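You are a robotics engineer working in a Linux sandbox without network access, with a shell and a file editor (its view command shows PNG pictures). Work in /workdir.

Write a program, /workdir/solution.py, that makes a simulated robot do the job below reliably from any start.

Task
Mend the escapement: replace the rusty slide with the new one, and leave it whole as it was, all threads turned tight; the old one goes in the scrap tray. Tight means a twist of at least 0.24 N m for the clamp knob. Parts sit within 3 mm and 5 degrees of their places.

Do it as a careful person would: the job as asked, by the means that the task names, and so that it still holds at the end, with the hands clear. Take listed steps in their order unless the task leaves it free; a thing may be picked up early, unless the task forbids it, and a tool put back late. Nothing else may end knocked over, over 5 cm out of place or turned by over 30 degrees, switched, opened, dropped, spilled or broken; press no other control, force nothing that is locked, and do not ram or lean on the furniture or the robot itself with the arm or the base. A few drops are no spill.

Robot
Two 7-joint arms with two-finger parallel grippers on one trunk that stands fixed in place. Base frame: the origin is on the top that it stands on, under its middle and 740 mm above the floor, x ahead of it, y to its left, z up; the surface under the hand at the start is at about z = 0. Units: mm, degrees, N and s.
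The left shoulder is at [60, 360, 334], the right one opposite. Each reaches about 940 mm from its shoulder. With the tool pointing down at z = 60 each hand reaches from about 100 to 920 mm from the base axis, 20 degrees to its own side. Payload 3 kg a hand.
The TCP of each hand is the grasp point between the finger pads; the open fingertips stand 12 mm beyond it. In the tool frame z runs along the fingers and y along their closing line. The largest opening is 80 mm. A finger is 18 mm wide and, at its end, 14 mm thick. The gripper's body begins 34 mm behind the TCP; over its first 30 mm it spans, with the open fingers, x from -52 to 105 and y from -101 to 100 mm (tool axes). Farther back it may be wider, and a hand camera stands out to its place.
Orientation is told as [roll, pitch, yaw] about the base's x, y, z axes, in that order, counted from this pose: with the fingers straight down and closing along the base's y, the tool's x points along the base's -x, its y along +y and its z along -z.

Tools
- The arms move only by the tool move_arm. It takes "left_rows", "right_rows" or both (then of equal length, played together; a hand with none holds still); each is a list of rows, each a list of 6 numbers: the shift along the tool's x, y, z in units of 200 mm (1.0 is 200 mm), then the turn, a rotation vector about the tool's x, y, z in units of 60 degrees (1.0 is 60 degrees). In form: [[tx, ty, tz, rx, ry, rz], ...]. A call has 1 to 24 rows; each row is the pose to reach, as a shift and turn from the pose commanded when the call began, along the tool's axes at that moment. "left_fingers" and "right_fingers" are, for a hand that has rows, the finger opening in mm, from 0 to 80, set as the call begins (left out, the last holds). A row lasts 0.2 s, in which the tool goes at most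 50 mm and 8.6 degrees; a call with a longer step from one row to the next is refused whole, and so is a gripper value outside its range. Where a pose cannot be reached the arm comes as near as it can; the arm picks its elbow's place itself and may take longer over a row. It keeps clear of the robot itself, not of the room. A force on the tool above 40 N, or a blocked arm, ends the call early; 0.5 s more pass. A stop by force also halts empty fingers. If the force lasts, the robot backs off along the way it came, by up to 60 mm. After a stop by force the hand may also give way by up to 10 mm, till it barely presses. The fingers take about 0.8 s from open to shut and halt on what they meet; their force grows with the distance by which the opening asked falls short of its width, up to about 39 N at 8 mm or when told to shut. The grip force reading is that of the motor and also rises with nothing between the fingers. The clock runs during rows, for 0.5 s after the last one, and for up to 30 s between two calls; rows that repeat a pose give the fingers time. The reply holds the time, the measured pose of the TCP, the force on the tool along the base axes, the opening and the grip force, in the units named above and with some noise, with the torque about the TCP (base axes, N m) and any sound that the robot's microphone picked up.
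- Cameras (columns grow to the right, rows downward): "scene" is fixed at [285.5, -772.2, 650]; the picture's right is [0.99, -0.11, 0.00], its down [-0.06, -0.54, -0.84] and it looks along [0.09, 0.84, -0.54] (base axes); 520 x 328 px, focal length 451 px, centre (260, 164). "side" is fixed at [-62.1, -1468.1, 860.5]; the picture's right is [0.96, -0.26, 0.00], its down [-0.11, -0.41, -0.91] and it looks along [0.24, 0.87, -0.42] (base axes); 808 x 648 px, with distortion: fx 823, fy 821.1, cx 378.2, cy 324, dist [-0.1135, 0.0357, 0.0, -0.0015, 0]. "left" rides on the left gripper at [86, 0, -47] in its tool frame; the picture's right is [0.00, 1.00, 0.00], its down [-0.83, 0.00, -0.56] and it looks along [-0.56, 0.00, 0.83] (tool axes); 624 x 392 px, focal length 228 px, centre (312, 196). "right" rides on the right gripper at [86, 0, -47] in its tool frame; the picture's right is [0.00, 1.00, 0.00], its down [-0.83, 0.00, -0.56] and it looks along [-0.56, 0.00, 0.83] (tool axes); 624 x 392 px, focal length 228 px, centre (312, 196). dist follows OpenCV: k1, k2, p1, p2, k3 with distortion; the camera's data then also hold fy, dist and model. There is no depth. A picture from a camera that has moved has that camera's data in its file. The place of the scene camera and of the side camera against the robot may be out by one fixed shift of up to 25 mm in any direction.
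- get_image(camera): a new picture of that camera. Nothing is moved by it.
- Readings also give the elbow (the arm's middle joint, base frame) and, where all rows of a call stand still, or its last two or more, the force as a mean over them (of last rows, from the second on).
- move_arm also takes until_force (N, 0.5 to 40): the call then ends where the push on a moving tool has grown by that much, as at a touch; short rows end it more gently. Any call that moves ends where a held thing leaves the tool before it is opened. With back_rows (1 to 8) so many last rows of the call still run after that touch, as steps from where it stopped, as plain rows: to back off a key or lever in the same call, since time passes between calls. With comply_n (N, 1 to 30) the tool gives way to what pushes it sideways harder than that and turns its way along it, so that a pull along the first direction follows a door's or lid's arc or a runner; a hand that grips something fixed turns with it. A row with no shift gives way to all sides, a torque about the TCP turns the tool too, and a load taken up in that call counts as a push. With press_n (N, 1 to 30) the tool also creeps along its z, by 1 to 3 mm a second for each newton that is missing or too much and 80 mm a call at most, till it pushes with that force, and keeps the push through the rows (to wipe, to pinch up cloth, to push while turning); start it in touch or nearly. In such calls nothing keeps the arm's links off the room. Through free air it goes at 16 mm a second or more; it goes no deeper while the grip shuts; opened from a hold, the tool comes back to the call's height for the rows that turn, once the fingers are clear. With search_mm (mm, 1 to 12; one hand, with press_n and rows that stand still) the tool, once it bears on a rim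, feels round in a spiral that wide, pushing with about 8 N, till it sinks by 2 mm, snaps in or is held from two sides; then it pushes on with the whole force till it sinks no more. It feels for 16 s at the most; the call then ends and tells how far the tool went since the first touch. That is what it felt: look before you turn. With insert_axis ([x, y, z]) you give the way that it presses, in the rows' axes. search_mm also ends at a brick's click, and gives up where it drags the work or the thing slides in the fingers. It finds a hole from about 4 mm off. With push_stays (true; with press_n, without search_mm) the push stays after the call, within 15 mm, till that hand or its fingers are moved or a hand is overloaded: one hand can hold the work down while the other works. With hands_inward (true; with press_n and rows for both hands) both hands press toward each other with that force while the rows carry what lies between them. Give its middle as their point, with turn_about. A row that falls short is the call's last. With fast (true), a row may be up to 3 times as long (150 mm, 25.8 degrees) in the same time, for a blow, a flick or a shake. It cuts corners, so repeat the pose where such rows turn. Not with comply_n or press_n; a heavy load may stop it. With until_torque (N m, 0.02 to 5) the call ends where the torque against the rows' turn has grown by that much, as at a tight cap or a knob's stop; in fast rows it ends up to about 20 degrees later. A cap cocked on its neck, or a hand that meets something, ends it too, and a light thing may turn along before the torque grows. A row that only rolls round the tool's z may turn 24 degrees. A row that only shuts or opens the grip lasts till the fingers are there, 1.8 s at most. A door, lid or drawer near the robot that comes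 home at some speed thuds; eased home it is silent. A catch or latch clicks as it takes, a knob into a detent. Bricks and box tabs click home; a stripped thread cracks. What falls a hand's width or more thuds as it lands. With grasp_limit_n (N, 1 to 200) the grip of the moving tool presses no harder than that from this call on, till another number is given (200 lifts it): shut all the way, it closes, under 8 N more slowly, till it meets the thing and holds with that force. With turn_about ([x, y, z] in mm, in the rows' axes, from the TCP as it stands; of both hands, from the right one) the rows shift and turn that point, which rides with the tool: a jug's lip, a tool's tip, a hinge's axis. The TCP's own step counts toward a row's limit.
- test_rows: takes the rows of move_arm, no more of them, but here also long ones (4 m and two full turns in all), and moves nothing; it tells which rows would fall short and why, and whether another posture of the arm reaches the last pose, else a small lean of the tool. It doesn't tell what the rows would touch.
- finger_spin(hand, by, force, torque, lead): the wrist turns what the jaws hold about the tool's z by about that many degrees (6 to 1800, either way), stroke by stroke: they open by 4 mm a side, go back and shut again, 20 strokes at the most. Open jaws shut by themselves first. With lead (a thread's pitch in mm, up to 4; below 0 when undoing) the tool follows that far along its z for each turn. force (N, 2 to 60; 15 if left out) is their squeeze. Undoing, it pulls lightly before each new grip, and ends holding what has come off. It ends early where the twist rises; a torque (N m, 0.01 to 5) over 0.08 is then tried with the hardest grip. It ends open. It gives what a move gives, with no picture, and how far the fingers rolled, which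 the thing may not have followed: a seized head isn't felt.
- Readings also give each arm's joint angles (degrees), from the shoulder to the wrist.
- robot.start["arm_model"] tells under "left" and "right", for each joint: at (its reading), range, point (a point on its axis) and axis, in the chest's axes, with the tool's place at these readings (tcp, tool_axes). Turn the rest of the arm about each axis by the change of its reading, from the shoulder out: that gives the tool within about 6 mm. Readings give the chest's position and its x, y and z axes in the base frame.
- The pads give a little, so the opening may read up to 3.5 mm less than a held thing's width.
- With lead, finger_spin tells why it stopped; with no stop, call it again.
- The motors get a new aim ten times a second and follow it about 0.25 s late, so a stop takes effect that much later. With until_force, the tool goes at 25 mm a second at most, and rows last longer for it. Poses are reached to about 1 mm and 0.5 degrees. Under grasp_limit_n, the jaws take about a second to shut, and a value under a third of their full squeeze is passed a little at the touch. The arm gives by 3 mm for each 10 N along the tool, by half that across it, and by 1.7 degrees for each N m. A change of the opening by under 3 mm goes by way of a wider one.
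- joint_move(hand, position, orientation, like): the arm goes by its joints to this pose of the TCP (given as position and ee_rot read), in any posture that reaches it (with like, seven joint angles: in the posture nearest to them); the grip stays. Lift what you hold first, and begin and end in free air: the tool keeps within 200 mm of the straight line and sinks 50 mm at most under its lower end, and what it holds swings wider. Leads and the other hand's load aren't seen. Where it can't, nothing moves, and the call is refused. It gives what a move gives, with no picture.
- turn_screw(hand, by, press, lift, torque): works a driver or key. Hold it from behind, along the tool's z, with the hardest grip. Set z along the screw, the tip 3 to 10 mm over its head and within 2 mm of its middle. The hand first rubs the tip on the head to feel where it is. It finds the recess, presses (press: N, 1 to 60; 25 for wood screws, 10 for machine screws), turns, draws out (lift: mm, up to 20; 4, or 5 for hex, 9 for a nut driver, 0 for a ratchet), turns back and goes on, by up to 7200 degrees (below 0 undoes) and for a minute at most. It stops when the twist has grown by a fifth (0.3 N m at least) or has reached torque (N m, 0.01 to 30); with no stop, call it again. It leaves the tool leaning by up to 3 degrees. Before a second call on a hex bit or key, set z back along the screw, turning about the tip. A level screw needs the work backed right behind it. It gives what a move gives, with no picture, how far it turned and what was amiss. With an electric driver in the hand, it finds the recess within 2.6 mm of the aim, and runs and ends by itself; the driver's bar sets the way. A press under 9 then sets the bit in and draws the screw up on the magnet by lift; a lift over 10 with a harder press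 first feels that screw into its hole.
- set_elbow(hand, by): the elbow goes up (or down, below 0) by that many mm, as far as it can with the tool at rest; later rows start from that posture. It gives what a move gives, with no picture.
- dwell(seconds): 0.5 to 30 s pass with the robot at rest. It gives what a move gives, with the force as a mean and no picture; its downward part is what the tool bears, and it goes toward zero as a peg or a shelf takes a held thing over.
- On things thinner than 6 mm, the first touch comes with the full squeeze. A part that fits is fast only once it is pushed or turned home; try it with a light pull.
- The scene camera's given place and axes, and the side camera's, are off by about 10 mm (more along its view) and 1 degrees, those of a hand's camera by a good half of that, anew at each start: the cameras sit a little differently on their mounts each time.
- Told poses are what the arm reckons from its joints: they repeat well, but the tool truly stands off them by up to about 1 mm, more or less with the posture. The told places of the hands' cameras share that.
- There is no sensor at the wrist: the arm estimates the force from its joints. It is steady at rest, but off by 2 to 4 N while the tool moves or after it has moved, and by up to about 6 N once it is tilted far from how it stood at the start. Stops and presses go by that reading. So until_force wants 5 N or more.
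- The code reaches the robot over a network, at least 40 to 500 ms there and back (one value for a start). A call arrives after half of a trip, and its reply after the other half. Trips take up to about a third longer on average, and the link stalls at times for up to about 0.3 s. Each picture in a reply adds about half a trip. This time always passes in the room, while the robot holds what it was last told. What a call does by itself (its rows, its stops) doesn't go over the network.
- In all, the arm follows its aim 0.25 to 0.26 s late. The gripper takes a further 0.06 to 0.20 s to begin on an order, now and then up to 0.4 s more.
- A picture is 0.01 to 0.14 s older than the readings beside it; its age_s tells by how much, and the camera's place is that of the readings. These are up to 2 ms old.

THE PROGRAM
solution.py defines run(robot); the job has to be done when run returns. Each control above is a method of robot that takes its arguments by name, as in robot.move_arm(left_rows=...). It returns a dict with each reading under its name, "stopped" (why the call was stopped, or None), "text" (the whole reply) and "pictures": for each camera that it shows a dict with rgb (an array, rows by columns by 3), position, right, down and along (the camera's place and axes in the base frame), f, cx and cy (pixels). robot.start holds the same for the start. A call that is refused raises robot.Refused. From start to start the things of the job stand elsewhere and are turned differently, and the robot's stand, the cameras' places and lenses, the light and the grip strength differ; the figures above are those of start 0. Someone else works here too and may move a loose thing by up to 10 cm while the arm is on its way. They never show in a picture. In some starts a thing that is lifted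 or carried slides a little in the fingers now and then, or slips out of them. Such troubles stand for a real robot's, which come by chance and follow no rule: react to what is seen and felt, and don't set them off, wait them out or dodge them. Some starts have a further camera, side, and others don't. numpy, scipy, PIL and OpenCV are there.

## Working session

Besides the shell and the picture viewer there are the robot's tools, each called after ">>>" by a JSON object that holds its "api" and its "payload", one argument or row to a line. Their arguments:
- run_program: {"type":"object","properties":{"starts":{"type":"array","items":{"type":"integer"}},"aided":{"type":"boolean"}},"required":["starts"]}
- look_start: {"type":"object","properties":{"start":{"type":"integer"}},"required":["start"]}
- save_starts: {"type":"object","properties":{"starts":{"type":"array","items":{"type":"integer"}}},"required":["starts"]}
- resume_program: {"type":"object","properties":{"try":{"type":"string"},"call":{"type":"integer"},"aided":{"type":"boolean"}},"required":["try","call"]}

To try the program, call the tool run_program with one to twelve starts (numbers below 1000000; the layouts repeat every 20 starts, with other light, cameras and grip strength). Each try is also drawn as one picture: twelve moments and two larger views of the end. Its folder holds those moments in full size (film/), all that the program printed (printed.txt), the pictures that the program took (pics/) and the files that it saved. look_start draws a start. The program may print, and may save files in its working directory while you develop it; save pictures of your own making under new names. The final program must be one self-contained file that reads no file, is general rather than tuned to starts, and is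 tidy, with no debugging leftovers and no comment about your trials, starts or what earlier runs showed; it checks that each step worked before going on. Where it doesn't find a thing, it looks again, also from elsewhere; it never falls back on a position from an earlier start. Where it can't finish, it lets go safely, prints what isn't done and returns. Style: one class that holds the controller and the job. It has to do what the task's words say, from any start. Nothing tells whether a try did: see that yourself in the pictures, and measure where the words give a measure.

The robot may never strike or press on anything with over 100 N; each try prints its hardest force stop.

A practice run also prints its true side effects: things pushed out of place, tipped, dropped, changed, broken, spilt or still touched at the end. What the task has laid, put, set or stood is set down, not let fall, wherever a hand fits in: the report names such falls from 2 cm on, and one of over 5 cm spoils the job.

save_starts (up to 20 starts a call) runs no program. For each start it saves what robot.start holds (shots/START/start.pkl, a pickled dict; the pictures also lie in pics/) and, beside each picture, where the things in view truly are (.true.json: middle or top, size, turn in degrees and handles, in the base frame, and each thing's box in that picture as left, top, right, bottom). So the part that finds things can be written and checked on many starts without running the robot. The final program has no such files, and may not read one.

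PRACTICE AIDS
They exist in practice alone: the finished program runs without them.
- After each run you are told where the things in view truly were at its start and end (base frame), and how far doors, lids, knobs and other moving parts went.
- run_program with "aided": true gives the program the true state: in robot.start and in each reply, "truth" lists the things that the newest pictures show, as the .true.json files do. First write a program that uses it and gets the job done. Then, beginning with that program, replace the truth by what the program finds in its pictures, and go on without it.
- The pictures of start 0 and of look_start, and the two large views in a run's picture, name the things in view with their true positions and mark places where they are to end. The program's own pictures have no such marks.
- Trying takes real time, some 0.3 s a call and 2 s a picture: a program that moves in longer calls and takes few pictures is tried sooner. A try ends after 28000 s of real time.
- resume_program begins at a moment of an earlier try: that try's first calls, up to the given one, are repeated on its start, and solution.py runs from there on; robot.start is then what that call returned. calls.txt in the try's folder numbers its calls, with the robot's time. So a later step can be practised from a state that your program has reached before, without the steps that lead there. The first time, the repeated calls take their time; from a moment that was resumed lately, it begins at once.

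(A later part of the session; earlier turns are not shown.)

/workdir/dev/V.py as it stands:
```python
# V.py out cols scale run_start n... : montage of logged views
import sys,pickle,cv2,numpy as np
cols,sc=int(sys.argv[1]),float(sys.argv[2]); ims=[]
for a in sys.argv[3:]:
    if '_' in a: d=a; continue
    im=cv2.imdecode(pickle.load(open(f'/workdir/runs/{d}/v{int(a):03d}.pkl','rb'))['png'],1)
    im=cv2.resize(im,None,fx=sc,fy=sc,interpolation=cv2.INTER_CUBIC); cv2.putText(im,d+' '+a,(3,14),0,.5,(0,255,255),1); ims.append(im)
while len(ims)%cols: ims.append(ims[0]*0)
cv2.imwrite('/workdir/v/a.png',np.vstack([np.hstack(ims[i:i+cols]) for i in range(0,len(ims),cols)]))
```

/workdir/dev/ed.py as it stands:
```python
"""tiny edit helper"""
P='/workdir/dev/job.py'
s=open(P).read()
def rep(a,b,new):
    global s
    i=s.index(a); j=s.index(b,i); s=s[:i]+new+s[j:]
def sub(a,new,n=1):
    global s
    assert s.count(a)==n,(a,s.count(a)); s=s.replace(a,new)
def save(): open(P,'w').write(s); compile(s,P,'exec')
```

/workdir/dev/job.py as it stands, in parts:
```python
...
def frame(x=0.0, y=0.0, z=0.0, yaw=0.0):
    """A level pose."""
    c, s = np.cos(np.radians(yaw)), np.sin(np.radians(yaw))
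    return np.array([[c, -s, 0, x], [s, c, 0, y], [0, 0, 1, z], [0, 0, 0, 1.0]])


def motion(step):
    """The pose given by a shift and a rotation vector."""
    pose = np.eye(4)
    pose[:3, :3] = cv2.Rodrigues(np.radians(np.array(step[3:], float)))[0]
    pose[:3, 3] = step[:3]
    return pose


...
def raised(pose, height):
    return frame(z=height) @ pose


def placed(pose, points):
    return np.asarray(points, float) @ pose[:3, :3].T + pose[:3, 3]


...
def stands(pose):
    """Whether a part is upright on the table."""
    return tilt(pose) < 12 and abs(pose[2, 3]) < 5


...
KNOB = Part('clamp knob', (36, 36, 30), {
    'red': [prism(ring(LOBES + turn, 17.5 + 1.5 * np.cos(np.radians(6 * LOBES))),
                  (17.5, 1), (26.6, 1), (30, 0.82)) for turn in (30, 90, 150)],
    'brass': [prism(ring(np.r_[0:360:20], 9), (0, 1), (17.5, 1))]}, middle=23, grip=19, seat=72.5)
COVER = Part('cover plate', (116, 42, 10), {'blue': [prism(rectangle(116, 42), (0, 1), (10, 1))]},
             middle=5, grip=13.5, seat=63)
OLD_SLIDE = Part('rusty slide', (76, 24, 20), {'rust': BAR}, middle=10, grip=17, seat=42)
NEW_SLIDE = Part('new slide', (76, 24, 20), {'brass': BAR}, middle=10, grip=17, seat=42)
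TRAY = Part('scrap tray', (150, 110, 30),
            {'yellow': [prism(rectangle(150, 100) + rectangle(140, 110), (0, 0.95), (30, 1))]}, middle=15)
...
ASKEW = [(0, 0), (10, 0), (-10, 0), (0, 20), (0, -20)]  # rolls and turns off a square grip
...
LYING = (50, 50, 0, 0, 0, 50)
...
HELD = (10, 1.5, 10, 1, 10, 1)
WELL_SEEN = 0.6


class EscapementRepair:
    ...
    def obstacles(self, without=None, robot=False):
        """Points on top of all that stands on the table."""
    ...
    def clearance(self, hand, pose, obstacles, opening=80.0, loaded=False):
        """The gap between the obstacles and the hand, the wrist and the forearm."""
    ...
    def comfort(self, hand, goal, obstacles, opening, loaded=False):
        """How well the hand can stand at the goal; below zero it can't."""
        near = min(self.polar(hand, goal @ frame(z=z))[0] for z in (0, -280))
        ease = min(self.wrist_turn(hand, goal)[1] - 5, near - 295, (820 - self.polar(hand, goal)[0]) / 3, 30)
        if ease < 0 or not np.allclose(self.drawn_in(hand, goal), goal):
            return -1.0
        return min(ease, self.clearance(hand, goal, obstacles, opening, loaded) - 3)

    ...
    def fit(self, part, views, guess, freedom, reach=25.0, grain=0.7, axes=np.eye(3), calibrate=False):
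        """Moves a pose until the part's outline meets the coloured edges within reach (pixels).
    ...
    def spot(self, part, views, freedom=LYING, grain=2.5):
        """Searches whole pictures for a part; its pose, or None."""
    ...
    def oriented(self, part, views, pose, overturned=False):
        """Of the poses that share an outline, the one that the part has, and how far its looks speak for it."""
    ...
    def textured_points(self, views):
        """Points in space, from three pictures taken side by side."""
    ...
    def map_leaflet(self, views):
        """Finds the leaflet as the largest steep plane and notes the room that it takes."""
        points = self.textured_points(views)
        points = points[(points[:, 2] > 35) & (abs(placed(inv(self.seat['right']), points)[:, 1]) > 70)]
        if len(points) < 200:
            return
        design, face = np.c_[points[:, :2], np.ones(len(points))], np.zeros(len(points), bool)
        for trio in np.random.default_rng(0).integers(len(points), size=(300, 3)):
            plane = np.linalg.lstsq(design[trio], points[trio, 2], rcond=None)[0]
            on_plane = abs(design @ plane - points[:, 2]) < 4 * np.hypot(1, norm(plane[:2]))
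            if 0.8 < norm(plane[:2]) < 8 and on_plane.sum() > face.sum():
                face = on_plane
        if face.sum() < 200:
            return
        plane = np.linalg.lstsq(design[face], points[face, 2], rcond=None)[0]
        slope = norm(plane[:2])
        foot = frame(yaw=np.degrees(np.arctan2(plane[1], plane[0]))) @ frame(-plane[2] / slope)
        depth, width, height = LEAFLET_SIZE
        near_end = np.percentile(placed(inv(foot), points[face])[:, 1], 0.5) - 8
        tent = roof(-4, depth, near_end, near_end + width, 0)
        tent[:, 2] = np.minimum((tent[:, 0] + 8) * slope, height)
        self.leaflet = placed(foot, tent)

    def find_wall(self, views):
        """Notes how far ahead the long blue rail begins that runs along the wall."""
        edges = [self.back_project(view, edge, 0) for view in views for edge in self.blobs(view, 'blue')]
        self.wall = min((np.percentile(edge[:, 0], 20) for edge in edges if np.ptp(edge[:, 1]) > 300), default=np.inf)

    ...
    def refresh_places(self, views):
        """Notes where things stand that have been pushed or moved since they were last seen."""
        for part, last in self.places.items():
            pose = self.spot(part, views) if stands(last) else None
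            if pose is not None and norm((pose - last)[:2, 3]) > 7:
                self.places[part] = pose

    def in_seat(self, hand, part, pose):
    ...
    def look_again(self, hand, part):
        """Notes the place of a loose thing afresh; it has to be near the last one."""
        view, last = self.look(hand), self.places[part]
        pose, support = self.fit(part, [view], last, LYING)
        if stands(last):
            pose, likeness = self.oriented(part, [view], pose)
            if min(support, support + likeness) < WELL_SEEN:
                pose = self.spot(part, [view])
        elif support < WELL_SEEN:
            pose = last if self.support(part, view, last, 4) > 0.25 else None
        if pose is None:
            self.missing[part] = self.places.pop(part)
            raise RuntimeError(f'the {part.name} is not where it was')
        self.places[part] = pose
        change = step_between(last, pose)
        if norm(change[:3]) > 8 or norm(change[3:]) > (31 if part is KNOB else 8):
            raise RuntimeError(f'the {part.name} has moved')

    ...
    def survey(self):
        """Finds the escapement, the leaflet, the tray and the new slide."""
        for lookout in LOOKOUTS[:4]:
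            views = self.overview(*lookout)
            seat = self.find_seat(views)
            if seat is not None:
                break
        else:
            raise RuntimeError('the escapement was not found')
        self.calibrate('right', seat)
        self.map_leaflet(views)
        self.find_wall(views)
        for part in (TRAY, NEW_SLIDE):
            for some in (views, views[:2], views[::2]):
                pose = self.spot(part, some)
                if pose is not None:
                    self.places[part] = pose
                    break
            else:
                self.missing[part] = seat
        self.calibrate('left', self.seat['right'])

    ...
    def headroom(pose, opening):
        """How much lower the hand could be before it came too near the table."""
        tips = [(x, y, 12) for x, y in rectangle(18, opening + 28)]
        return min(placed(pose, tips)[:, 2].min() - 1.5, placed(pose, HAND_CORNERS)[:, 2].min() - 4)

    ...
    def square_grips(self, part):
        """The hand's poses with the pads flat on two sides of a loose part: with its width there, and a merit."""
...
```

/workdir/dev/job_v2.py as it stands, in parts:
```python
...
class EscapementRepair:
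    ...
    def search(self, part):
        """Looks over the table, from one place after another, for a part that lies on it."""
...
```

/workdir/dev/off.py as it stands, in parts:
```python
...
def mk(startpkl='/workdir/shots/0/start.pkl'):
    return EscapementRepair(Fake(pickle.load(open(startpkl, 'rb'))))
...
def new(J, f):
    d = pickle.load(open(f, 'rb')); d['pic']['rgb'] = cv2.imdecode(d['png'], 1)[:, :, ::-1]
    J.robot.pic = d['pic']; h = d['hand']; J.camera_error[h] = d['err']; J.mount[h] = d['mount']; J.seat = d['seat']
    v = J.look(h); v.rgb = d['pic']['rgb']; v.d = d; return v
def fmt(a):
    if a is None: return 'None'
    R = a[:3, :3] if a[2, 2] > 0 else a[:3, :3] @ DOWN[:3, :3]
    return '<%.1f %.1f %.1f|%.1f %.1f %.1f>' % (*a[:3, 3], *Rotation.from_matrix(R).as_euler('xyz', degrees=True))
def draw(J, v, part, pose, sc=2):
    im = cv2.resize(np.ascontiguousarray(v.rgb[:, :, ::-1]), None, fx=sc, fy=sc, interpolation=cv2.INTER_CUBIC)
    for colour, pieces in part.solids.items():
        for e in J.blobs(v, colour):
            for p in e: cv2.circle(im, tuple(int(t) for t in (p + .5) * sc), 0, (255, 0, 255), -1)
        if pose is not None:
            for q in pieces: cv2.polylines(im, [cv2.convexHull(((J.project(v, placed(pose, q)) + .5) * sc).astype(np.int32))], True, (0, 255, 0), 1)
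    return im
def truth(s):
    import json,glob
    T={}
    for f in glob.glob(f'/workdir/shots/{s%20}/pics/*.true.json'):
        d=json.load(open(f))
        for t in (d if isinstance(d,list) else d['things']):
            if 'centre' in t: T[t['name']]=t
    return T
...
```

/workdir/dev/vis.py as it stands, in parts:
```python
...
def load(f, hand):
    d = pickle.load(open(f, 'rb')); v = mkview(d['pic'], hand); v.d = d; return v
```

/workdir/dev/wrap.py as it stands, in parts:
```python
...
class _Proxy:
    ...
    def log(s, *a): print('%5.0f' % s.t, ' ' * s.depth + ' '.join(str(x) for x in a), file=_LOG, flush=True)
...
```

```bash
cd /workdir; for s in 12; do echo == $s; dev/S 025 $s 260 400; done; for s in 9; do echo == $s; dev/S 025 $s 260 680; done
```

```text
== 12
 262 RIG DROP rusty slide 12 19
 270 !! raised in travel ('the right hand did not arrive (test rig drop)')
 297 < LOCATED rusty slide <220.0 211.3 40.0|66.5 90.0 0.0> TRUE [[223,205,38.0],53,90]
 297 < choose_grip {merit=42.29 hand=right goal=<224.0 202.2 67.0|0.0 0.0 113.5 v> hold=<10.0 0.0 -27.0|180.0 90.0 0.0> width=24
 317 !! raised in carry_over ('there is no place in reach for the rusty slide')
 319 RIG DROP rusty slide 6 24
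 325 !! raised in travel ('the right hand did not arrive (test rig drop)')
 356 < LOCATED rusty slide <262.5 212.7 0.0|0.0 0.0 26.1> TRUE [[263,213,10.0],-155,180]
 356 !! raised in choose_grip ('no hand can get at the rusty slide')
 385 < LOCATED rusty slide <262.1 212.6 0.0|0.0 0.0 26.2> TRUE [[263,213,10.0],-155,180]
 385 !! raised in choose_grip ('no hand can get at the rusty slide')
== 9
 261 < carry_over <330.0 -180.0 0.0|0.0 0.0 44.9>
 261 < hold True <-0.3 -0.1 -6.9|0.3 -0.1 179.7>
 268 > lift_off rusty slide 
 283 #151 R 21 [290.4,29.2,129.1] [-0.1,0,89.7] F [-0.4,0.2,-1.8] Tz -0.15 op 0.0 24.4 j [66,6,-6,147,1,27,-31] STOP r 1 (right hand): the held thing left the tool
 283 !! raised in travel ('the right hand did not arrive (r 1 (right hand): the held thing left the tool
 309 < LOCATED rusty slide <439.5 36.3 0.0|0.0 0.0 -89.1> TRUE [[439,36,10.0],-89,180]
 309 < choose_grip {merit=29.23 hand=right goal=<439.5 36.3 17.0|0.0 0.0 -179.1 v> hold=<0.0 0.0 -17.0|0.0 0.0 90.0> width=76
 319 !! raised in look_again ('the rusty slide is not where it was')
 348 < LOCATED rusty slide <439.7 36.4 0.0|0.0 0.0 -89.8> TRUE [[439,36,10.0],-89,180]
 348 < choose_grip {merit=26.97 hand=right goal=<437.3 36.4 16.6|0.0 20.0 -179.8 v> hold=<3.4 0.0 -16.4|-20.0 0.0 90.0> width=76
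 371 RIG DROP rusty slide 8 23
 378 !! raised in travel ('the right hand did not arrive (test rig drop)')
 411 < LOCATED rusty slide <378.3 126.9 0.0|0.0 0.0 -88.2> TRUE [[378,127,10.0],-88,180]
 411 < choose_grip {merit=30.88 hand=right goal=<378.3 126.9 17.0|0.0 0.0 -178.2 v> hold=<0.0 0.0 -17.0|0.0 0.0 90.0> width=76
 439 < carry_over <256.3 311.4 4.0|0.0 0.0 179.9>
 439 !! raised in look_again ('the scrap tray is not where it was')
 442 RIG DROP rusty slide 11 24
 450 !! raised in travel ('the right hand did not arrive (test rig drop)')
 481 < LOCATED scrap tray <260.2 310.3 0.0|0.0 0.0 89.9> TRUE [[260,310,15.0],-90,0]
 505 < LOCATED rusty slide <396.8 199.8 0.0|0.0 0.0 -90.2> TRUE [[396,200,10.0],-90,180]
 505 < choose_grip {merit=40.01 hand=right goal=<396.8 219.8 17.0|0.0 0.0 89.8 v> hold=<-20.0 0.0 -17.0|0.0 0.0 180.0> width=24
 530 < carry_over <260.2 310.3 4.0|0.0 0.0 179.9>
 530 < hold True <-20.4 0.3 -16.4|-0.1 -0.5 179.9>
 538 < choose_grip {merit=42.73 hand=right goal=<482.5 17.3 17.0|0.0 0.0 -120.7 v> hold=<0.0 0.0 -17.0|0.0 0.0 180.0> width=24
 557 > insert 42 
 564 < hold True <2.5 0.1 -15.6|-0.2 0.9 179.8>
 574 < choose_grip {merit=47.98 hand=right goal=<330.7 -179.0 13.5|0.0 0.0 45.1 v> hold=<0.0 0.0 -13.5|0.0 0.0 180.0> width=42
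 591 > insert 63 
 591 RIG DROP cover plate 15 18
 599 !! raised in travel ('the right hand did not arrive (test rig drop)')
 626 < LOCATED cover plate seat TRUE [[290,30,68.0],-90,0]
 635 < choose_grip {merit=47.98 hand=left goal=<417.6 -120.6 19.0|0.0 0.0 -1.0 v> hold=<-0.0 0.0 -19.0|0.0 0.0 0.0> width=36
 653 > insert 80.00 
 658 < hold True <0.9 0.3 -19.3|-0.2 -0.2 1.7>
 667 > finish 
```

```bash
cd /workdir; grep truth runs/025_start9/log.txt | head -0; python3 - <<'E'
import pickle,glob
last=None
for f in sorted(glob.glob('/workdir/runs/025_start9/v*.pkl')):
    d=pickle.load(open(f,'rb')); t=(d['truth'] or {}).get('leaflet')
    if t and (t['centre'],t['yaw'])!=last: last=(t['centre'],t['yaw']); print(f[-8:],last)
print(d['leaflet'][[0,-1]], d['wall'])
E
W=170 dev/L 025 9 309 320 | grep -v -e best_in;  W=170 dev/L 025 9 432 440 t | grep -v -e best_in -e truth
```

```text
v009.pkl ([546.0, 322.0, 133.0], -73.0)
v268.pkl ([560.0, 326.0, 133.0], -71.0)
[[ 699.29441371 -621.56875143    5.85967849]
 [ 775.2741418  -142.56657928  270.        ]] 735.7717590925182
 309 #167 R 8 {f: 80.0} [474.3,-19.7,150.5] [0.2,20,-0.1] F [0.5,1,-2.2] Tz -0.12 op 79.5 0.1 j [44,21,-9,117,17,60,25] 
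 309 < close_views [view162,view165,view168]
 309 > spot rusty slide [view162,view165,view168] [50,50,50,50,50..] {'grain': 0.7}
 309 < spot <440.6 36.2 1.2|4.2 -0.4 -89.2>
 309 < LOCATED rusty slide <439.5 36.3 0.0|0.0 0.0 -89.1> TRUE [[439,36,10.0],-89,180]
 309 > scrap_old_slide 
 309 > pick_up rusty slide 
 309 > choose_grip rusty slide 
 309 #169 test right every row is in reach
 309 < choose_grip {merit=29.23 hand=right goal=<439.5 36.3 17.0|0.0 0.0 -179.1 v> hold=<0.0 0.0 -17.0|0.0 0.0 90.0> width=76 opening=80}
 309 > travel right <439.5 36.3 102.0|0.0 0.0 -179.1 v> {'fingers': 80}
 316 #170 R 24 {f: 80.0} [444.9,27.8,131.6] [-0.2,3.3,153.2] F [0.2,-0.2,-1.4] Tz 0.04 op 79.5 0.0 j [36,18,9,129,-11,33,-100] 
 319 #171 R 7 {f: 80.0} [439.1,35.8,102.0] [0.1,0.1,-179.1] F [-0.8,-0.8,0.4] Tz 0.05 op 79.5 0.1 j [30,22,15,128,-11,31,-127] 
 319 > look_again right rusty slide 
 319 > spot rusty slide [view172] 
 319 !! raised in look_again RuntimeError('the rusty slide is not where it was')
 319 > recover 
 433 #231 R 1 {gl: 200,f: 0.0} [378,126.4,16.6] [0.1,-0.1,-177.0] F [0,-0.9,-0.4] Tz -0.03 op 76.0 31.1 j [35,40,20,117,-28,28,-108] 
 433 > draw_clear 
 434 #232 R 4 {'until_force': 20} [377.3,126.5,31.5] [0.1,-0.2,-177.0] F [-0.6,-0.3,-2.2] Tz -0.18 op 76.0 30.6 j [34,38,21,118,-27,30,-108] 
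 434 > carry_over 
 434 #233 test right every row is in reach
 434 > travel right <256.3 311.4 66.0|0.0 0.0 179.9 v> 
 439 #234 R 18 [255.9,311.6,66.1] [-0.1,0.1,-180.0] F [0.3,-0.6,-4.3] Tz 0.04 op 76.0 31.6 j [54,49,23,89,-24,46,-93] 
 439 < carry_over <256.3 311.4 4.0|0.0 0.0 179.9>
 439 > look_again right scrap tray 
 439 fit scrap tray [view235] <262.3 311.4 0.0|0.0 0.0 89.9> -> [<258.1 310.7 0.0|0.0 0.0 89.7>,0.43] 0.0s
 439 > spot scrap tray [view235] 
 439 fit scrap tray [view235] <255.9 307.6 0.0|0.0 0.0 90.0> -> [<258.1 310.1 0.0|0.0 0.0 89.8>,0.60] 0.0s
 439 !! raised in look_again RuntimeError('the scrap tray is not where it was')
 439 > recover 
 439 > draw_clear 
```

```bash
cd /workdir/dev; cat > t9.py <<'E'
from off import *
import glob,re
for D in sorted(glob.glob('/workdir/runs/02[05]_start*')+glob.glob('/workdir/runs/018_start*')):
    s=int(D.split('start')[1]); log=open(D+'/log.txt').read()
    m=re.search(r'> map_leaflet \[view(\d+),view(\d+),view(\d+)',log)
    J=mk(f'/workdir/shots/{s%20}/start.pkl')
    last=pickle.load(open(sorted(glob.glob(D+'/v*.pkl'))[12],'rb'))
    V=[new(J,D+'/v%03d.pkl'%int(n)) for n in m.groups()]
    J.camera_error.update(last['errs']); J.seat=last['seat']
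    J.find_wall(V)
    P=J.textured_points(V); L=truth(s)['leaflet']; F=frame(*L['centre'][:2],0,L['yaw']+90)
    Q=placed(inv(F),P); n=((abs(Q[:,0])<110)&(abs(Q[:,1])<220)&(Q[:,2]>35)).sum()
    J.map_leaflet(V)
    R=placed(inv(F),J.leaflet)
    print(D[14:],'pts on leaflet',n,'wall',round(J.wall),np.round(R.min(0)[:2]),np.round(R.max(0)[:2]),np.round(R[0]-R[1],1) if len(R) else None)
E
python3 t9.py; python3 V.py 2 1 025_start9 172 235 2 4
```

```text
018_start0 pts on leaflet 9909 wall 686 [-112. -225.] [ 99. 218.] [ 0.1 -7.9  0. ]
018_start10 pts on leaflet 6262 wall 686 [-105. -211.] [103. 231.] [-0.1 -8.   0. ]
018_start15 pts on leaflet 8955 wall 736 [-106. -229.] [105. 214.] [-0.1 -7.9  0. ]
018_start5 pts on leaflet 3537 wall 786 [-109. -225.] [ 96. 215.] [ 0.  -7.9  0. ]
018_start7 pts on leaflet 7222 wall 741 [-108. -225.] [ 97. 215.] [ 0.  -7.9  0. ]
018_start8 pts on leaflet 5917 wall 785 [-107. -227.] [101. 215.] [ 0.1 -7.9  0. ]
020_start0 pts on leaflet 9997 wall 688 [-110. -225.] [102. 218.] [ 0.1 -7.9  0. ]
020_start10 pts on leaflet 6057 wall 681 [-109. -211.] [ 99. 231.] [-0.1 -7.9  0. ]
020_start15 pts on leaflet 8968 wall 736 [-102. -228.] [104. 213.] [-0.  -7.9  0. ]
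020_start5 pts on leaflet 3845 wall 783 [-107. -225.] [ 98. 215.] [-0.  -7.9  0. ]
020_start7 pts on leaflet 7304 wall 740 [-108. -225.] [ 97. 215.] [ 0.  -7.9  0. ]
020_start8 pts on leaflet 5945 wall 783 [-110. -226.] [ 98. 216.] [ 0.1 -7.9  0. ]
025_start1 pts on leaflet 8247 wall 736 [-105. -224.] [100. 216.] [-0.  -7.9  0. ]
025_start11 pts on leaflet 4287 wall 789 [-112. -227.] [ 99. 216.] [ 0.1 -7.9  0. ]
025_start12 pts on leaflet 6758 wall 684 [-120. -211.] [ 97. 235.] [ 0.2 -7.9  0. ]
025_start2 pts on leaflet 5670 wall 785 [-103. -223.] [106. 219.] [-0.1 -7.9  0. ]
025_start3 pts on leaflet 3884 wall 784 [-104. -213.] [102. 228.] [-0.  -7.9  0. ]
025_start4 pts on leaflet 9206 wall 686 [-104. -213.] [104. 229.] [-0.1 -7.9  0. ]
025_start6 pts on leaflet 7116 wall 740 [-102. -225.] [103. 216.] [ 0.  -7.9  0. ]
025_start9 pts on leaflet 3386 wall 736 [-129. -951.] [  83. -507.] [-0.2 -7.9  0. ]Traceback (most recent call last):
  File "/workdir/dev/V.py", line 6, in <module>
    im=cv2.imdecode(pickle.load(open(f'/workdir/runs/{d}/v{int(a):03d}.pkl','rb'))['png'],1)
                                ~~~~^^^^^^^^^^^^^^^^^^^^^^^^^^^^^^^^^^^^^^^^^^^^^
FileNotFoundError: [Errno 2] No such file or directory: '/workdir/runs/025_start9/v002.pkl'
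```

View /workdir/v/a.png

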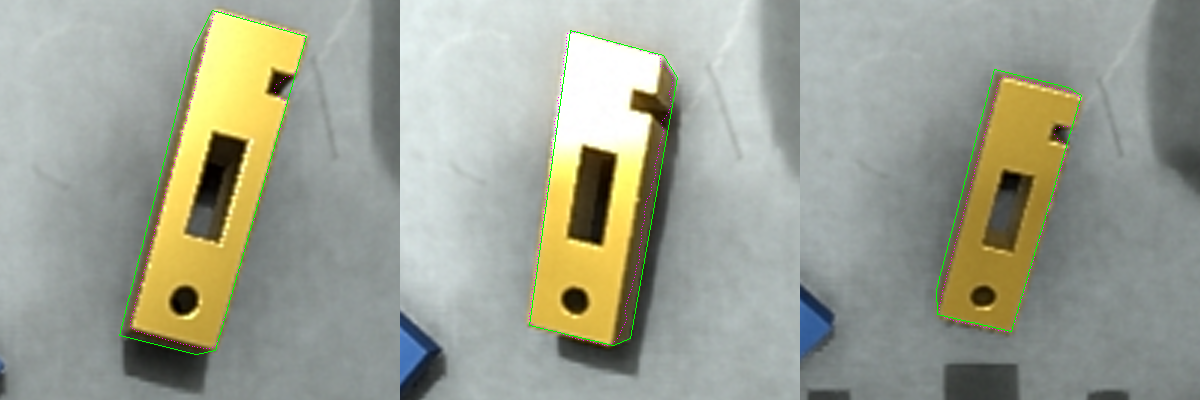

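```bash
cd /workdir/dev; python3 - <<'E'
from ed import *
sub('''        points = points[(points[:, 2] > 35) & (abs(placed(inv(self.seat['right']), points)[:, 1]) > 70)]
''','''        beside = abs(placed(inv(self.seat['right']), points)[:, 1]) > 70
        points = points[(points[:, 2] > 35) & (points[:, 0] < self.wall - 20) & beside]
''')
sub('''        near_end = np.percentile(placed(inv(foot), points[face])[:, 1], 0.5) - 8
''','''        along = np.sort(placed(inv(foot), points[face])[:, 1])
        near_end = np.percentile(max(np.split(along, np.flatnonzero(np.diff(along) > 80) + 1), key=len), 0.5) - 8
''')
sub('''        self.map_leaflet(views)
        self.find_wall(views)
''','''        self.find_wall(views)
        self.map_leaflet(views)
''')
save()
E
python3 t9.py | cut -c1-90; python3 V.py 2 1 025_start9 172 235
```

```text
018_start0 pts on leaflet 9909 wall 686 [-111. -226.] [101. 218.] [ 0.2 -7.9  0. ]
018_start10 pts on leaflet 6262 wall 686 [-106. -210.] [ 99. 230.] [-0.  -7.9  0. ]
018_start15 pts on leaflet 8955 wall 736 [-105. -229.] [105. 214.] [-0.1 -7.9  0. ]
018_start5 pts on leaflet 3537 wall 786 [-108. -225.] [ 98. 215.] [-0.  -7.9  0. ]
018_start7 pts on leaflet 7222 wall 741 [-108. -226.] [ 98. 215.] [ 0.  -7.9  0. ]
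018_start8 pts on leaflet 5917 wall 785 [-107. -227.] [100. 215.] [ 0.1 -7.9  0. ]
020_start0 pts on leaflet 9997 wall 688 [-111. -226.] [101. 218.] [ 0.1 -7.9  0. ]
020_start10 pts on leaflet 6057 wall 681 [-108. -211.] [ 99. 230.] [-0.1 -7.9  0. ]
020_start15 pts on leaflet 8968 wall 736 [-105. -229.] [104. 213.] [-0.1 -7.9  0. ]
020_start5 pts on leaflet 3845 wall 783 [-107. -226.] [ 98. 215.] [ 0.  -7.9  0. ]
020_start7 pts on leaflet 7304 wall 740 [-106. -225.] [ 99. 215.] [-0.  -7.9  0. ]
020_start8 pts on leaflet 5945 wall 783 [-109. -226.] [ 98. 216.] [ 0.1 -7.9  0. ]
025_start1 pts on leaflet 8247 wall 736 [-105. -224.] [100. 216.] [-0.  -7.9  0. ]
025_start11 pts on leaflet 4287 wall 789 [-112. -227.] [ 98. 216.] [ 0.1 -7.9  0. ]
025_start12 pts on leaflet 6758 wall 684 [-121. -211.] [ 97. 235.] [ 0.3 -7.9  0. ]
025_start2 pts on leaflet 5670 wall 785 [-103. -220.] [109. 223.] [-0.1 -7.9  0. ]
025_start3 pts on leaflet 3884 wall 784 [-105. -214.] [104. 228.] [-0.1 -7.9  0. ]
025_start4 pts on leaflet 9206 wall 686 [-104. -213.] [104. 229.] [-0.1 -7.9  0. ]
025_start6 pts on leaflet 7116 wall 740 [-102. -225.] [103. 215.] [-0.  -7.9  0. ]
025_start9 pts on leaflet 3386 wall 736 [-113. -214.] [ 93. 227.] [ 0.  -7.9  0. ]
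```

View /workdir/v/a.png

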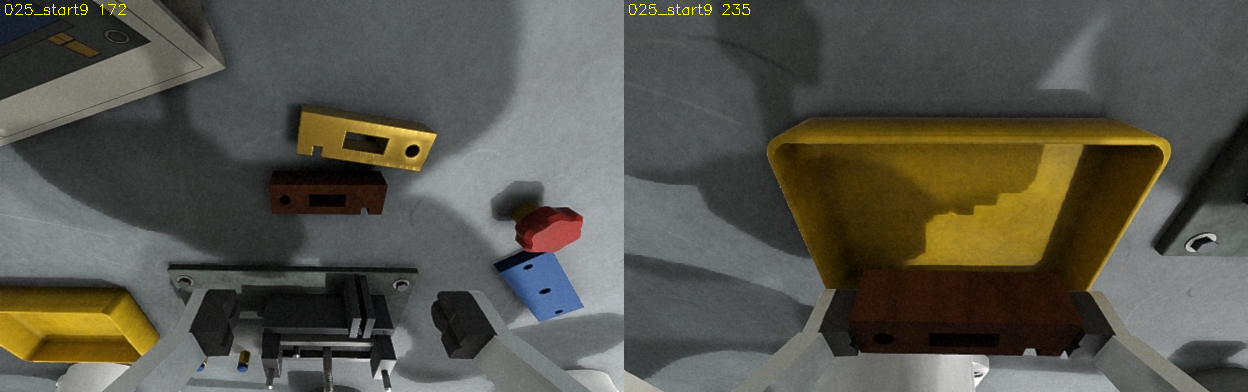

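```bash
cd /workdir/dev; grep -A3 'look_again right rusty' ../runs/025_start9/log.txt | grep fit | head -3 | cut -c1-200; cat > t6.py <<'E'
from off import *
J=mk('/workdir/shots/9/start.pkl')
v=new(J,'/workdir/runs/025_start9/v172.pkl')
for x,y in ((300,176),(300,200),(360,195),(375,180),(330,180)): print(v.rgb[y-2:y+3,x-2:x+3].reshape(-1,3).mean(0))
P=frame(439,36,0,-89)
p,s=J.fit(OLD_SLIDE,[v],P,LYING); print(fmt(p),s)
im=draw(J,v,OLD_SLIDE,p,3)[240:750,700:1400]; m=cv2.resize(v.colours['rust'][0].astype(np.uint8)*255,None,fx=3,fy=3,interpolation=0)[240:750,700:1400]
cv2.imwrite('/workdir/v/a.png',np.hstack([np.clip(im*1.8,0,255).astype(np.uint8),cv2.cvtColor(m,8)]))
E
python3 t6.py
```

```text
  319    fit rusty slide [view172] <439.5 36.3 0.0|0.0 0.0 -89.1> -> [<438.8 36.1 0.0|0.0 0.0 -88.9>,0.55] 0.0s
  357    fit rusty slide [view193] <439.7 36.4 0.0|0.0 0.0 -89.8> -> [<438.7 36.1 0.0|0.0 0.0 -89.0>,0.60] 0.0s
  362    fit rusty slide [view195] <438.6 36.0 0.0|0.0 0.0 -88.8> -> [<438.1 36.4 0.0|0.0 0.0 -89.1>,0.55] 0.0s
[9.44 5.12 2.24]
[47.68 24.32 12.8 ]
[45.32 23.8  12.12]
[10.72  6.16  2.96]
[11.84  4.76  2.56]
<438.8 36.1 0.0|0.0 0.0 -88.9> 0.5547696884435075
```

View /workdir/v/a.png

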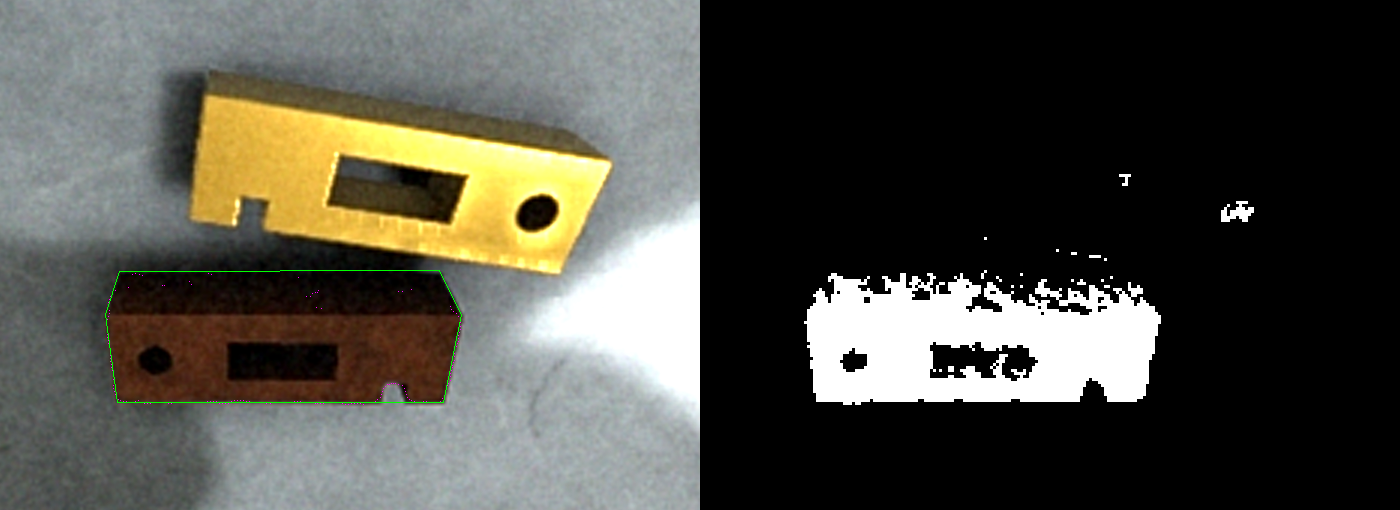

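```bash
cd /workdir/dev; python3 - <<'E'
from ed import *
rep('''        if stands(last):
            pose, likeness = self.oriented(part, [view], pose)''','''        self.places[part] = pose
        change =''','''        if stands(last):
            pose, likeness = self.oriented(part, [view], pose)
            support += min(likeness, 0)
            elsewhere = self.spot(part, [view]) if support < WELL_SEEN else None
            if elsewhere is not None:
                pose, support = elsewhere, WELL_SEEN
        elif support < WELL_SEEN:
            pose, support = last, self.support(part, view, last, 4)
        if support < HALF_SEEN:
            self.missing[part] = self.places.pop(part)
            raise RuntimeError(f'the {part.name} is not where it was')
''')
sub("WELL_SEEN = 0.6\n","\n# The share of an outline that a picture has to bear out.\nWELL_SEEN = 0.6\nHALF_SEEN = 0.35\n")
save()
E
cd ..; dev/S 025 6 250 700; echo; dev/S 025 3 230 540; grep -h 'STOP.*\(above\|over\|40\)' runs/025_start4/log.txt | grep -v changed | cut -c1-300
```

```text
 252 !! raised in travel ('the right hand did not arrive (test rig drop)')
 274 < LOCATED rusty slide <259.6 183.4 19.1|-90.0 0.0 -143.5> TRUE [[266,175,14.0],-144,0]
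 274 < choose_grip {merit=35.84 hand=right goal=<265.5 175.4 26.1|0.0 0.0 36.5 v> hold=<0.0 10.0 -7.0|-90.0 0.0 180.0> width=20
 288 !! raised in pick_up ('the rusty slide is not between the fingers')
 310 < LOCATED rusty slide <259.6 183.0 18.8|-90.0 0.0 36.9 v> TRUE [[266,175,14.0],-144,0]
 310 < choose_grip {merit=44.05 hand=right goal=<462.2 -119.3 17.0|0.0 0.0 64.4 v> hold=<-0.0 0.0 -17.0|0.0 0.0 180.0> width=24
 322 !! raised in look_again ('the new slide is not where it was')
 348 < LOCATED new slide <522.7 -77.6 0.0|0.0 0.0 -108.5> TRUE [[522,-78,10.0],-109,0]
 348 < choose_grip {merit=-15.41 hand=right goal=<515.6 -98.9 16.6|0.0 -20.0 71.5 v> hold=<15.4 -0.0 -23.2|0.0 -20.0 180.0> width=24
 368 #227 R 24 {'until_force': 20} [516.3,-96,57.3] [0.2,-20,70.9] F [0.5,1.8,0.4] Tz -0.03 op 0.0 28.8 j [-3,29,31,139,14,2,-62] STOP r 10 (right hand): the held thing left the tool
 368 !! raised in draw_clear ('the new slide is not between the fingers')
 395 < LOCATED new slide <522.4 -80.5 0.0|0.0 0.0 -107.8> TRUE [[522,-81,10.0],-108,0]
 395 < choose_grip {merit=-12.74 hand=right goal=<515.6 -101.8 16.6|0.0 -20.0 72.2 v> hold=<15.4 0.0 -23.2|0.0 -20.0 180.0> width=24
 428 < carry_over <570.0 -180.0 0.0|0.0 0.0 134.9>
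 428 < hold True <11.6 0.0 -22.3|-0.3 -23.1 179.9>
 434 < choose_grip {merit=54.00 hand=right goal=<570.0 -179.1 17.0|0.0 0.0 135.0 v> hold=<-0.0 0.0 -17.0|0.0 0.0 180.0> width=24
 448 > insert 42 
 448 RIG DROP new slide 16 22
 455 !! raised in travel ('the right hand did not arrive (test rig drop)')
 477 < LOCATED new slide <343.9 -92.1 49.5|0.0 0.0 -81.9> TRUE [[343,-93,59.0],-82,0]
 477 < choose_grip {merit=34.44 hand=right goal=<343.9 -92.1 66.5|0.0 0.0 98.1 v> hold=<0.0 0.0 -17.0|0.0 0.0 180.0> width=24
 496 > insert 42 
 498 < hold True <0.2 0.0 -18.8|0.0 -0.3 -179.9>
 507 < choose_grip {merit=48.75 hand=right goal=<451.5 -269.3 13.5|0.0 0.0 44.8 v> hold=<0.0 0.0 -13.5|0.0 0.0 180.0> width=42
 522 > insert 63 
 527 < hold True <-0.8 -0.1 -12.6|0.2 0.9 180.0>
 543 < choose_grip {merit=47.27 hand=left goal=<299.4 -270.5 19.0|0.0 0.0 -44.1 v> hold=<-0.0 -0.0 -19.0|0.0 0.0 -0.0> width=36
 558 > insert 80.00 
 562 < hold True <2.1 0.2 -18.5|0.1 -4.9 0.2>
 569 > finish 
 583 !! raised in see_knob ('the clamp knob is not seen on its thread')
 604 < LOCATED clamp knob seat TRUE [[290,-70,94.0],-151,0]
 604 > finish 
 623 !! raised in see_knob ('the clamp knob is not seen on its thread')
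 644 < LOCATED clamp knob seat TRUE [[290,-70,93.0],29,0]
 644 > finish 
 662 !! raised in see_knob ('the clamp knob is not seen on its thread')
 683 < LOCATED clamp knob seat TRUE [[290,-70,93.0],-152,0]
 683 > finish 

 236 RIG DROP rusty slide 6 21
 241 !! raised in travel ('the right hand did not arrive (test rig drop)')
 262 < LOCATED rusty slide <184.2 77.5 12.3|-90.0 0.0 110.7 v> TRUE [[194,81,12.0],111,90]
 262 < choose_grip {merit=49.71 hand=right goal=<193.5 81.1 19.3|0.0 0.0 110.7 v> hold=<0.0 10.0 -7.0|-90.0 0.0 0.0 v> width=20
 279 RIG DROP rusty slide 6 18
 284 !! raised in travel ('the right hand did not arrive (test rig drop)')
 310 < LOCATED rusty slide <230.1 130.0 12.9|-90.0 0.0 129.5> TRUE [[222,123,12.0],130,90]
 310 < choose_grip {merit=47.99 hand=right goal=<222.3 123.6 19.9|0.0 0.0 -50.5 v> hold=<0.0 10.0 -7.0|-90.0 0.0 180.0> width=20
 328 < carry_over <312.2 259.7 4.0|0.0 0.0 -30.4>
 328 !! raised in look_again ('the scrap tray is not where it was')
 338 < carry_over <570.0 -90.0 0.0|0.0 0.0 134.6>
 338 < hold True <0.6 10.1 -6.7|-89.8 -0.1 -0.4 v>
 366 < LOCATED scrap tray <310.1 260.1 0.0|0.0 0.0 90.0> TRUE [[310,260,15.0],-90,0]
 387 < LOCATED rusty slide <577.8 -83.2 13.4|90.0 0.0 -45.6> TRUE [[571,-90,12.0],-45,90]
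 387 < choose_grip {merit=54.99 hand=right goal=<570.7 -90.2 20.4|0.0 0.0 134.4 v> hold=<0.0 -10.0 -7.0|90.0 0.0 180.0> width=20
 408 < carry_over <310.1 260.1 4.0|0.0 0.0 -150.0>
 408 < hold True <0.2 -10.0 -7.9|89.9 -0.5 -0.2 v>
 438 < LOCATED rusty slide <312.9 252.2 16.4|-85.4 -1.2 28.9> TRUE [[309,260,16.0],29,90]
 451 < choose_grip {merit=36.46 hand=left goal=<229.2 -144.8 17.0|0.0 0.0 -178.6 v> hold=<-0.0 0.0 -17.0|0.0 0.0 0.0> width=24
 467 > insert 42 
 472 < hold True <2.3 -0.5 -17.1|0.1 -0.4 -0.3>
 480 < choose_grip {merit=45.18 hand=left goal=<450.5 -178.3 13.5|0.0 0.0 -90.5 v> hold=<0.0 0.0 -13.5|0.0 0.0 -0.0> width=42
 487 !! raised in look_again ('the cover plate is not where it was')
 509 < LOCATED cover plate <531.2 -197.2 0.0|0.0 0.0 -99.9> TRUE [[531,-197,5.0],-100,0]
 509 < choose_grip {merit=47.08 hand=left goal=<531.2 -197.2 13.5|0.0 0.0 -99.9 v> hold=<0.0 0.0 -13.5|0.0 0.0 -0.0> width=42
 528 > insert 63 
 532 < hold True <-2.8 -0.4 -13.2|0.1 -0.7 -0.0>
 540 < choose_grip {merit=49.50 hand=left goal=<481.0 -30.4 19.0|0.0 0.0 179.6 v> hold=<-0.0 0.0 -19.0|0.0 0.0 0.0> width=36
  359   #219 L 14 {'until_force': 8.0} [240.6, -20.0, 82.8] [-0.9, 0.2, -90.1] F [-1.4, -0.1, -1.8] Tz -0.03 op 23.8 42.3 j [56, 10, 8, 152, -2, 19, -24] STOP stopped in row 10 (left hand): the force on the tool passed its limit at 40 N (the readings are from after the 
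```

```bash
cd /workdir; grep -B4 'raised in see_knob' runs/025_start6/log.txt | grep fit | cut -c1-170; grep -A1 '> choose_grip rusty' runs/025_start12/log.txt | tail -2;  ls runs/025_start12/v2[0-4]*; cd dev; cat > t8.py <<'E'
from off import *
import glob
def load(f,s):
    d=pickle.load(open(f,'rb')); J=mk(f'/workdir/shots/{s%20}/start.pkl'); P={p.name:p for p in (KNOB,COVER,OLD_SLIDE,NEW_SLIDE,TRAY)}
    J.seat=d['seat']; J.places={P[k]:x for k,x in d['places'].items()}; J.leaflet=d['leaflet']; J.wall=d['wall']; J.fitted={P[k] for k in d['fitted']}
    return J
if __name__=='__main__':
    J=load(sorted(glob.glob('/workdir/runs/025_start12/v*'))[-1],12); part=OLD_SLIDE
    J.places[part]=frame(262.5,212.7,0,26.1); obst=J.obstacles(part,robot=True); R=[]
    for (pose,w,m),(roll,skew) in product(J.square_grips(part),ASKEW):
        op=w+14+abs(skew)/2; g=pose@motion([0,0,0,roll,0,skew]); lift=max(-J.headroom(g,op),0); g=raised(g,lift)
        if lift<=5 and not(op>80 and (roll or skew)): R.append((J.clearance('right',g,obst,min(op,80)),J.comfort('right',g,obst,min(op,80)),fmt(g),w,roll,skew))
    for r in sorted(R,reverse=True)[:12]: print(r)
E
python3 t8.py
```

```text
  583     fit clamp knob [view353] <290.0 -70.0 77.0|0.0 0.0 -109.9> -> [<290.1 -69.9 79.9|0.0 0.0 -92.9>,0.55] 0.1s
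  583     fit clamp knob [view353] <290.0 -70.0 77.0|0.0 0.0 -89.9> -> [<290.0 -69.9 79.9|0.0 0.0 -92.8>,0.55] 0.1s
  583     fit clamp knob [view353] <290.0 -70.0 77.0|0.0 0.0 -69.9> -> [<290.0 -69.9 79.9|0.0 0.0 -92.8>,0.55] 0.1s
  623     fit clamp knob [view380] <290.0 -70.0 77.0|0.0 0.0 -109.9> -> [<289.8 -69.8 79.2|0.0 0.0 -92.3>,0.59] 0.1s
  623     fit clamp knob [view380] <290.0 -70.0 77.0|0.0 0.0 -89.9> -> [<289.8 -69.8 79.2|0.0 0.0 -92.2>,0.59] 0.1s
  623     fit clamp knob [view380] <290.0 -70.0 77.0|0.0 0.0 -69.9> -> [<289.7 -69.8 79.2|0.0 0.0 -92.1>,0.60] 0.1s
  662     fit clamp knob [view407] <290.0 -70.0 77.0|0.0 0.0 -109.9> -> [<290.0 -69.7 78.6|0.0 0.0 -93.3>,0.56] 0.1s
  662     fit clamp knob [view407] <290.0 -70.0 77.0|0.0 0.0 -89.9> -> [<289.9 -69.7 78.6|0.0 0.0 -93.2>,0.56] 0.1s
  662     fit clamp knob [view407] <290.0 -70.0 77.0|0.0 0.0 -69.9> -> [<289.9 -69.7 78.6|0.0 0.0 -93.2>,0.56] 0.1s
  816   > choose_grip rusty slide 
  816    > best_in_reach 0 
runs/025_start12/v202.pkl
runs/025_start12/v205.pkl
runs/025_start12/v208.pkl
runs/025_start12/v210.pkl
runs/025_start12/v212.pkl
runs/025_start12/v216.pkl
runs/025_start12/v221.pkl
runs/025_start12/v224.pkl
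runs/025_start12/v226.pkl
runs/025_start12/v228.pkl
runs/025_start12/v230.pkl
runs/025_start12/v233.pkl
runs/025_start12/v238.pkl
runs/025_start12/v241.pkl
runs/025_start12/v243.pkl
runs/025_start12/v245.pkl
runs/025_start12/v247.pkl
(np.float64(2.359109452784322), np.float64(-0.6408905472156778), '<282.6 222.6 20.1|-7.1 18.7 4.9>', 24, 0, 20)
(np.float64(1.274590109516339), np.float64(-1.725409890483661), '<282.6 222.6 21.1|10.0 20.0 26.1>', 24, -10, 0)
(np.float64(0.0), -1.0, '<264.5 208.7 16.5|0.0 40.0 -63.9>', 76, 0, 0)
(np.float64(0.0), -1.0, '<263.6 210.5 16.6|-0.0 20.0 -63.9>', 76, 0, 0)
(np.float64(0.0), -1.0, '<262.5 212.7 17.0|0.0 0.0 -63.9>', 76, 0, 0)
(np.float64(0.0), -1.0, '<261.4 214.9 16.6|0.0 -20.0 -63.9>', 76, 0, 0)
(np.float64(0.0), -1.0, '<261.2 215.5 21.3|-0.0 -26.0 -63.9>', 76, 0, 0)
(np.float64(0.0), np.float64(-3.0), '<284.5 223.5 16.5|-0.0 40.0 26.1>', 24, 0, 0)
(np.float64(0.0), np.float64(-3.0), '<283.2 222.8 21.3|0.0 -26.0 -153.9>', 24, 0, 0)
(np.float64(0.0), np.float64(-3.0), '<282.6 222.6 21.1|10.0 -20.0 -153.9>', 24, -10, 0)
(np.float64(0.0), np.float64(-3.0), '<282.6 222.6 21.1|-10.0 20.0 26.1>', 24, 10, 0)
(np.float64(0.0), np.float64(-3.0), '<282.6 222.6 21.1|-10.0 -20.0 -153.9>', 24, 10, 0)
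```

```bash
cd /workdir/dev; cat > t6.py <<'E'
from off import *
J=mk('/workdir/shots/6/start.pkl'); out=[]
for n in (353,380):
    v=new(J,f'/workdir/runs/025_start6/v{n}.pkl')
    p,s=J.fit(KNOB,[v],frame(290,-70,77,-90),(1,1,10,0,0,30)); print(fmt(p),s)
    out.append(draw(J,v,KNOB,p,2)[400:784,324:924])
v=new(J,'/workdir/runs/025_start12/v247.pkl'); a=np.hstack(out); b=cv2.resize(np.ascontiguousarray(v.rgb[:,:,::-1]),(1200,754))
cv2.imwrite('/workdir/v/a.png',np.vstack([a,b]))
E
python3 t6.py
```

```text
<290.0 -69.9 79.9|0.0 0.0 -92.8> 0.5467941476782813
<289.7 -69.8 79.2|0.0 0.0 -92.2> 0.5937560789475829
```

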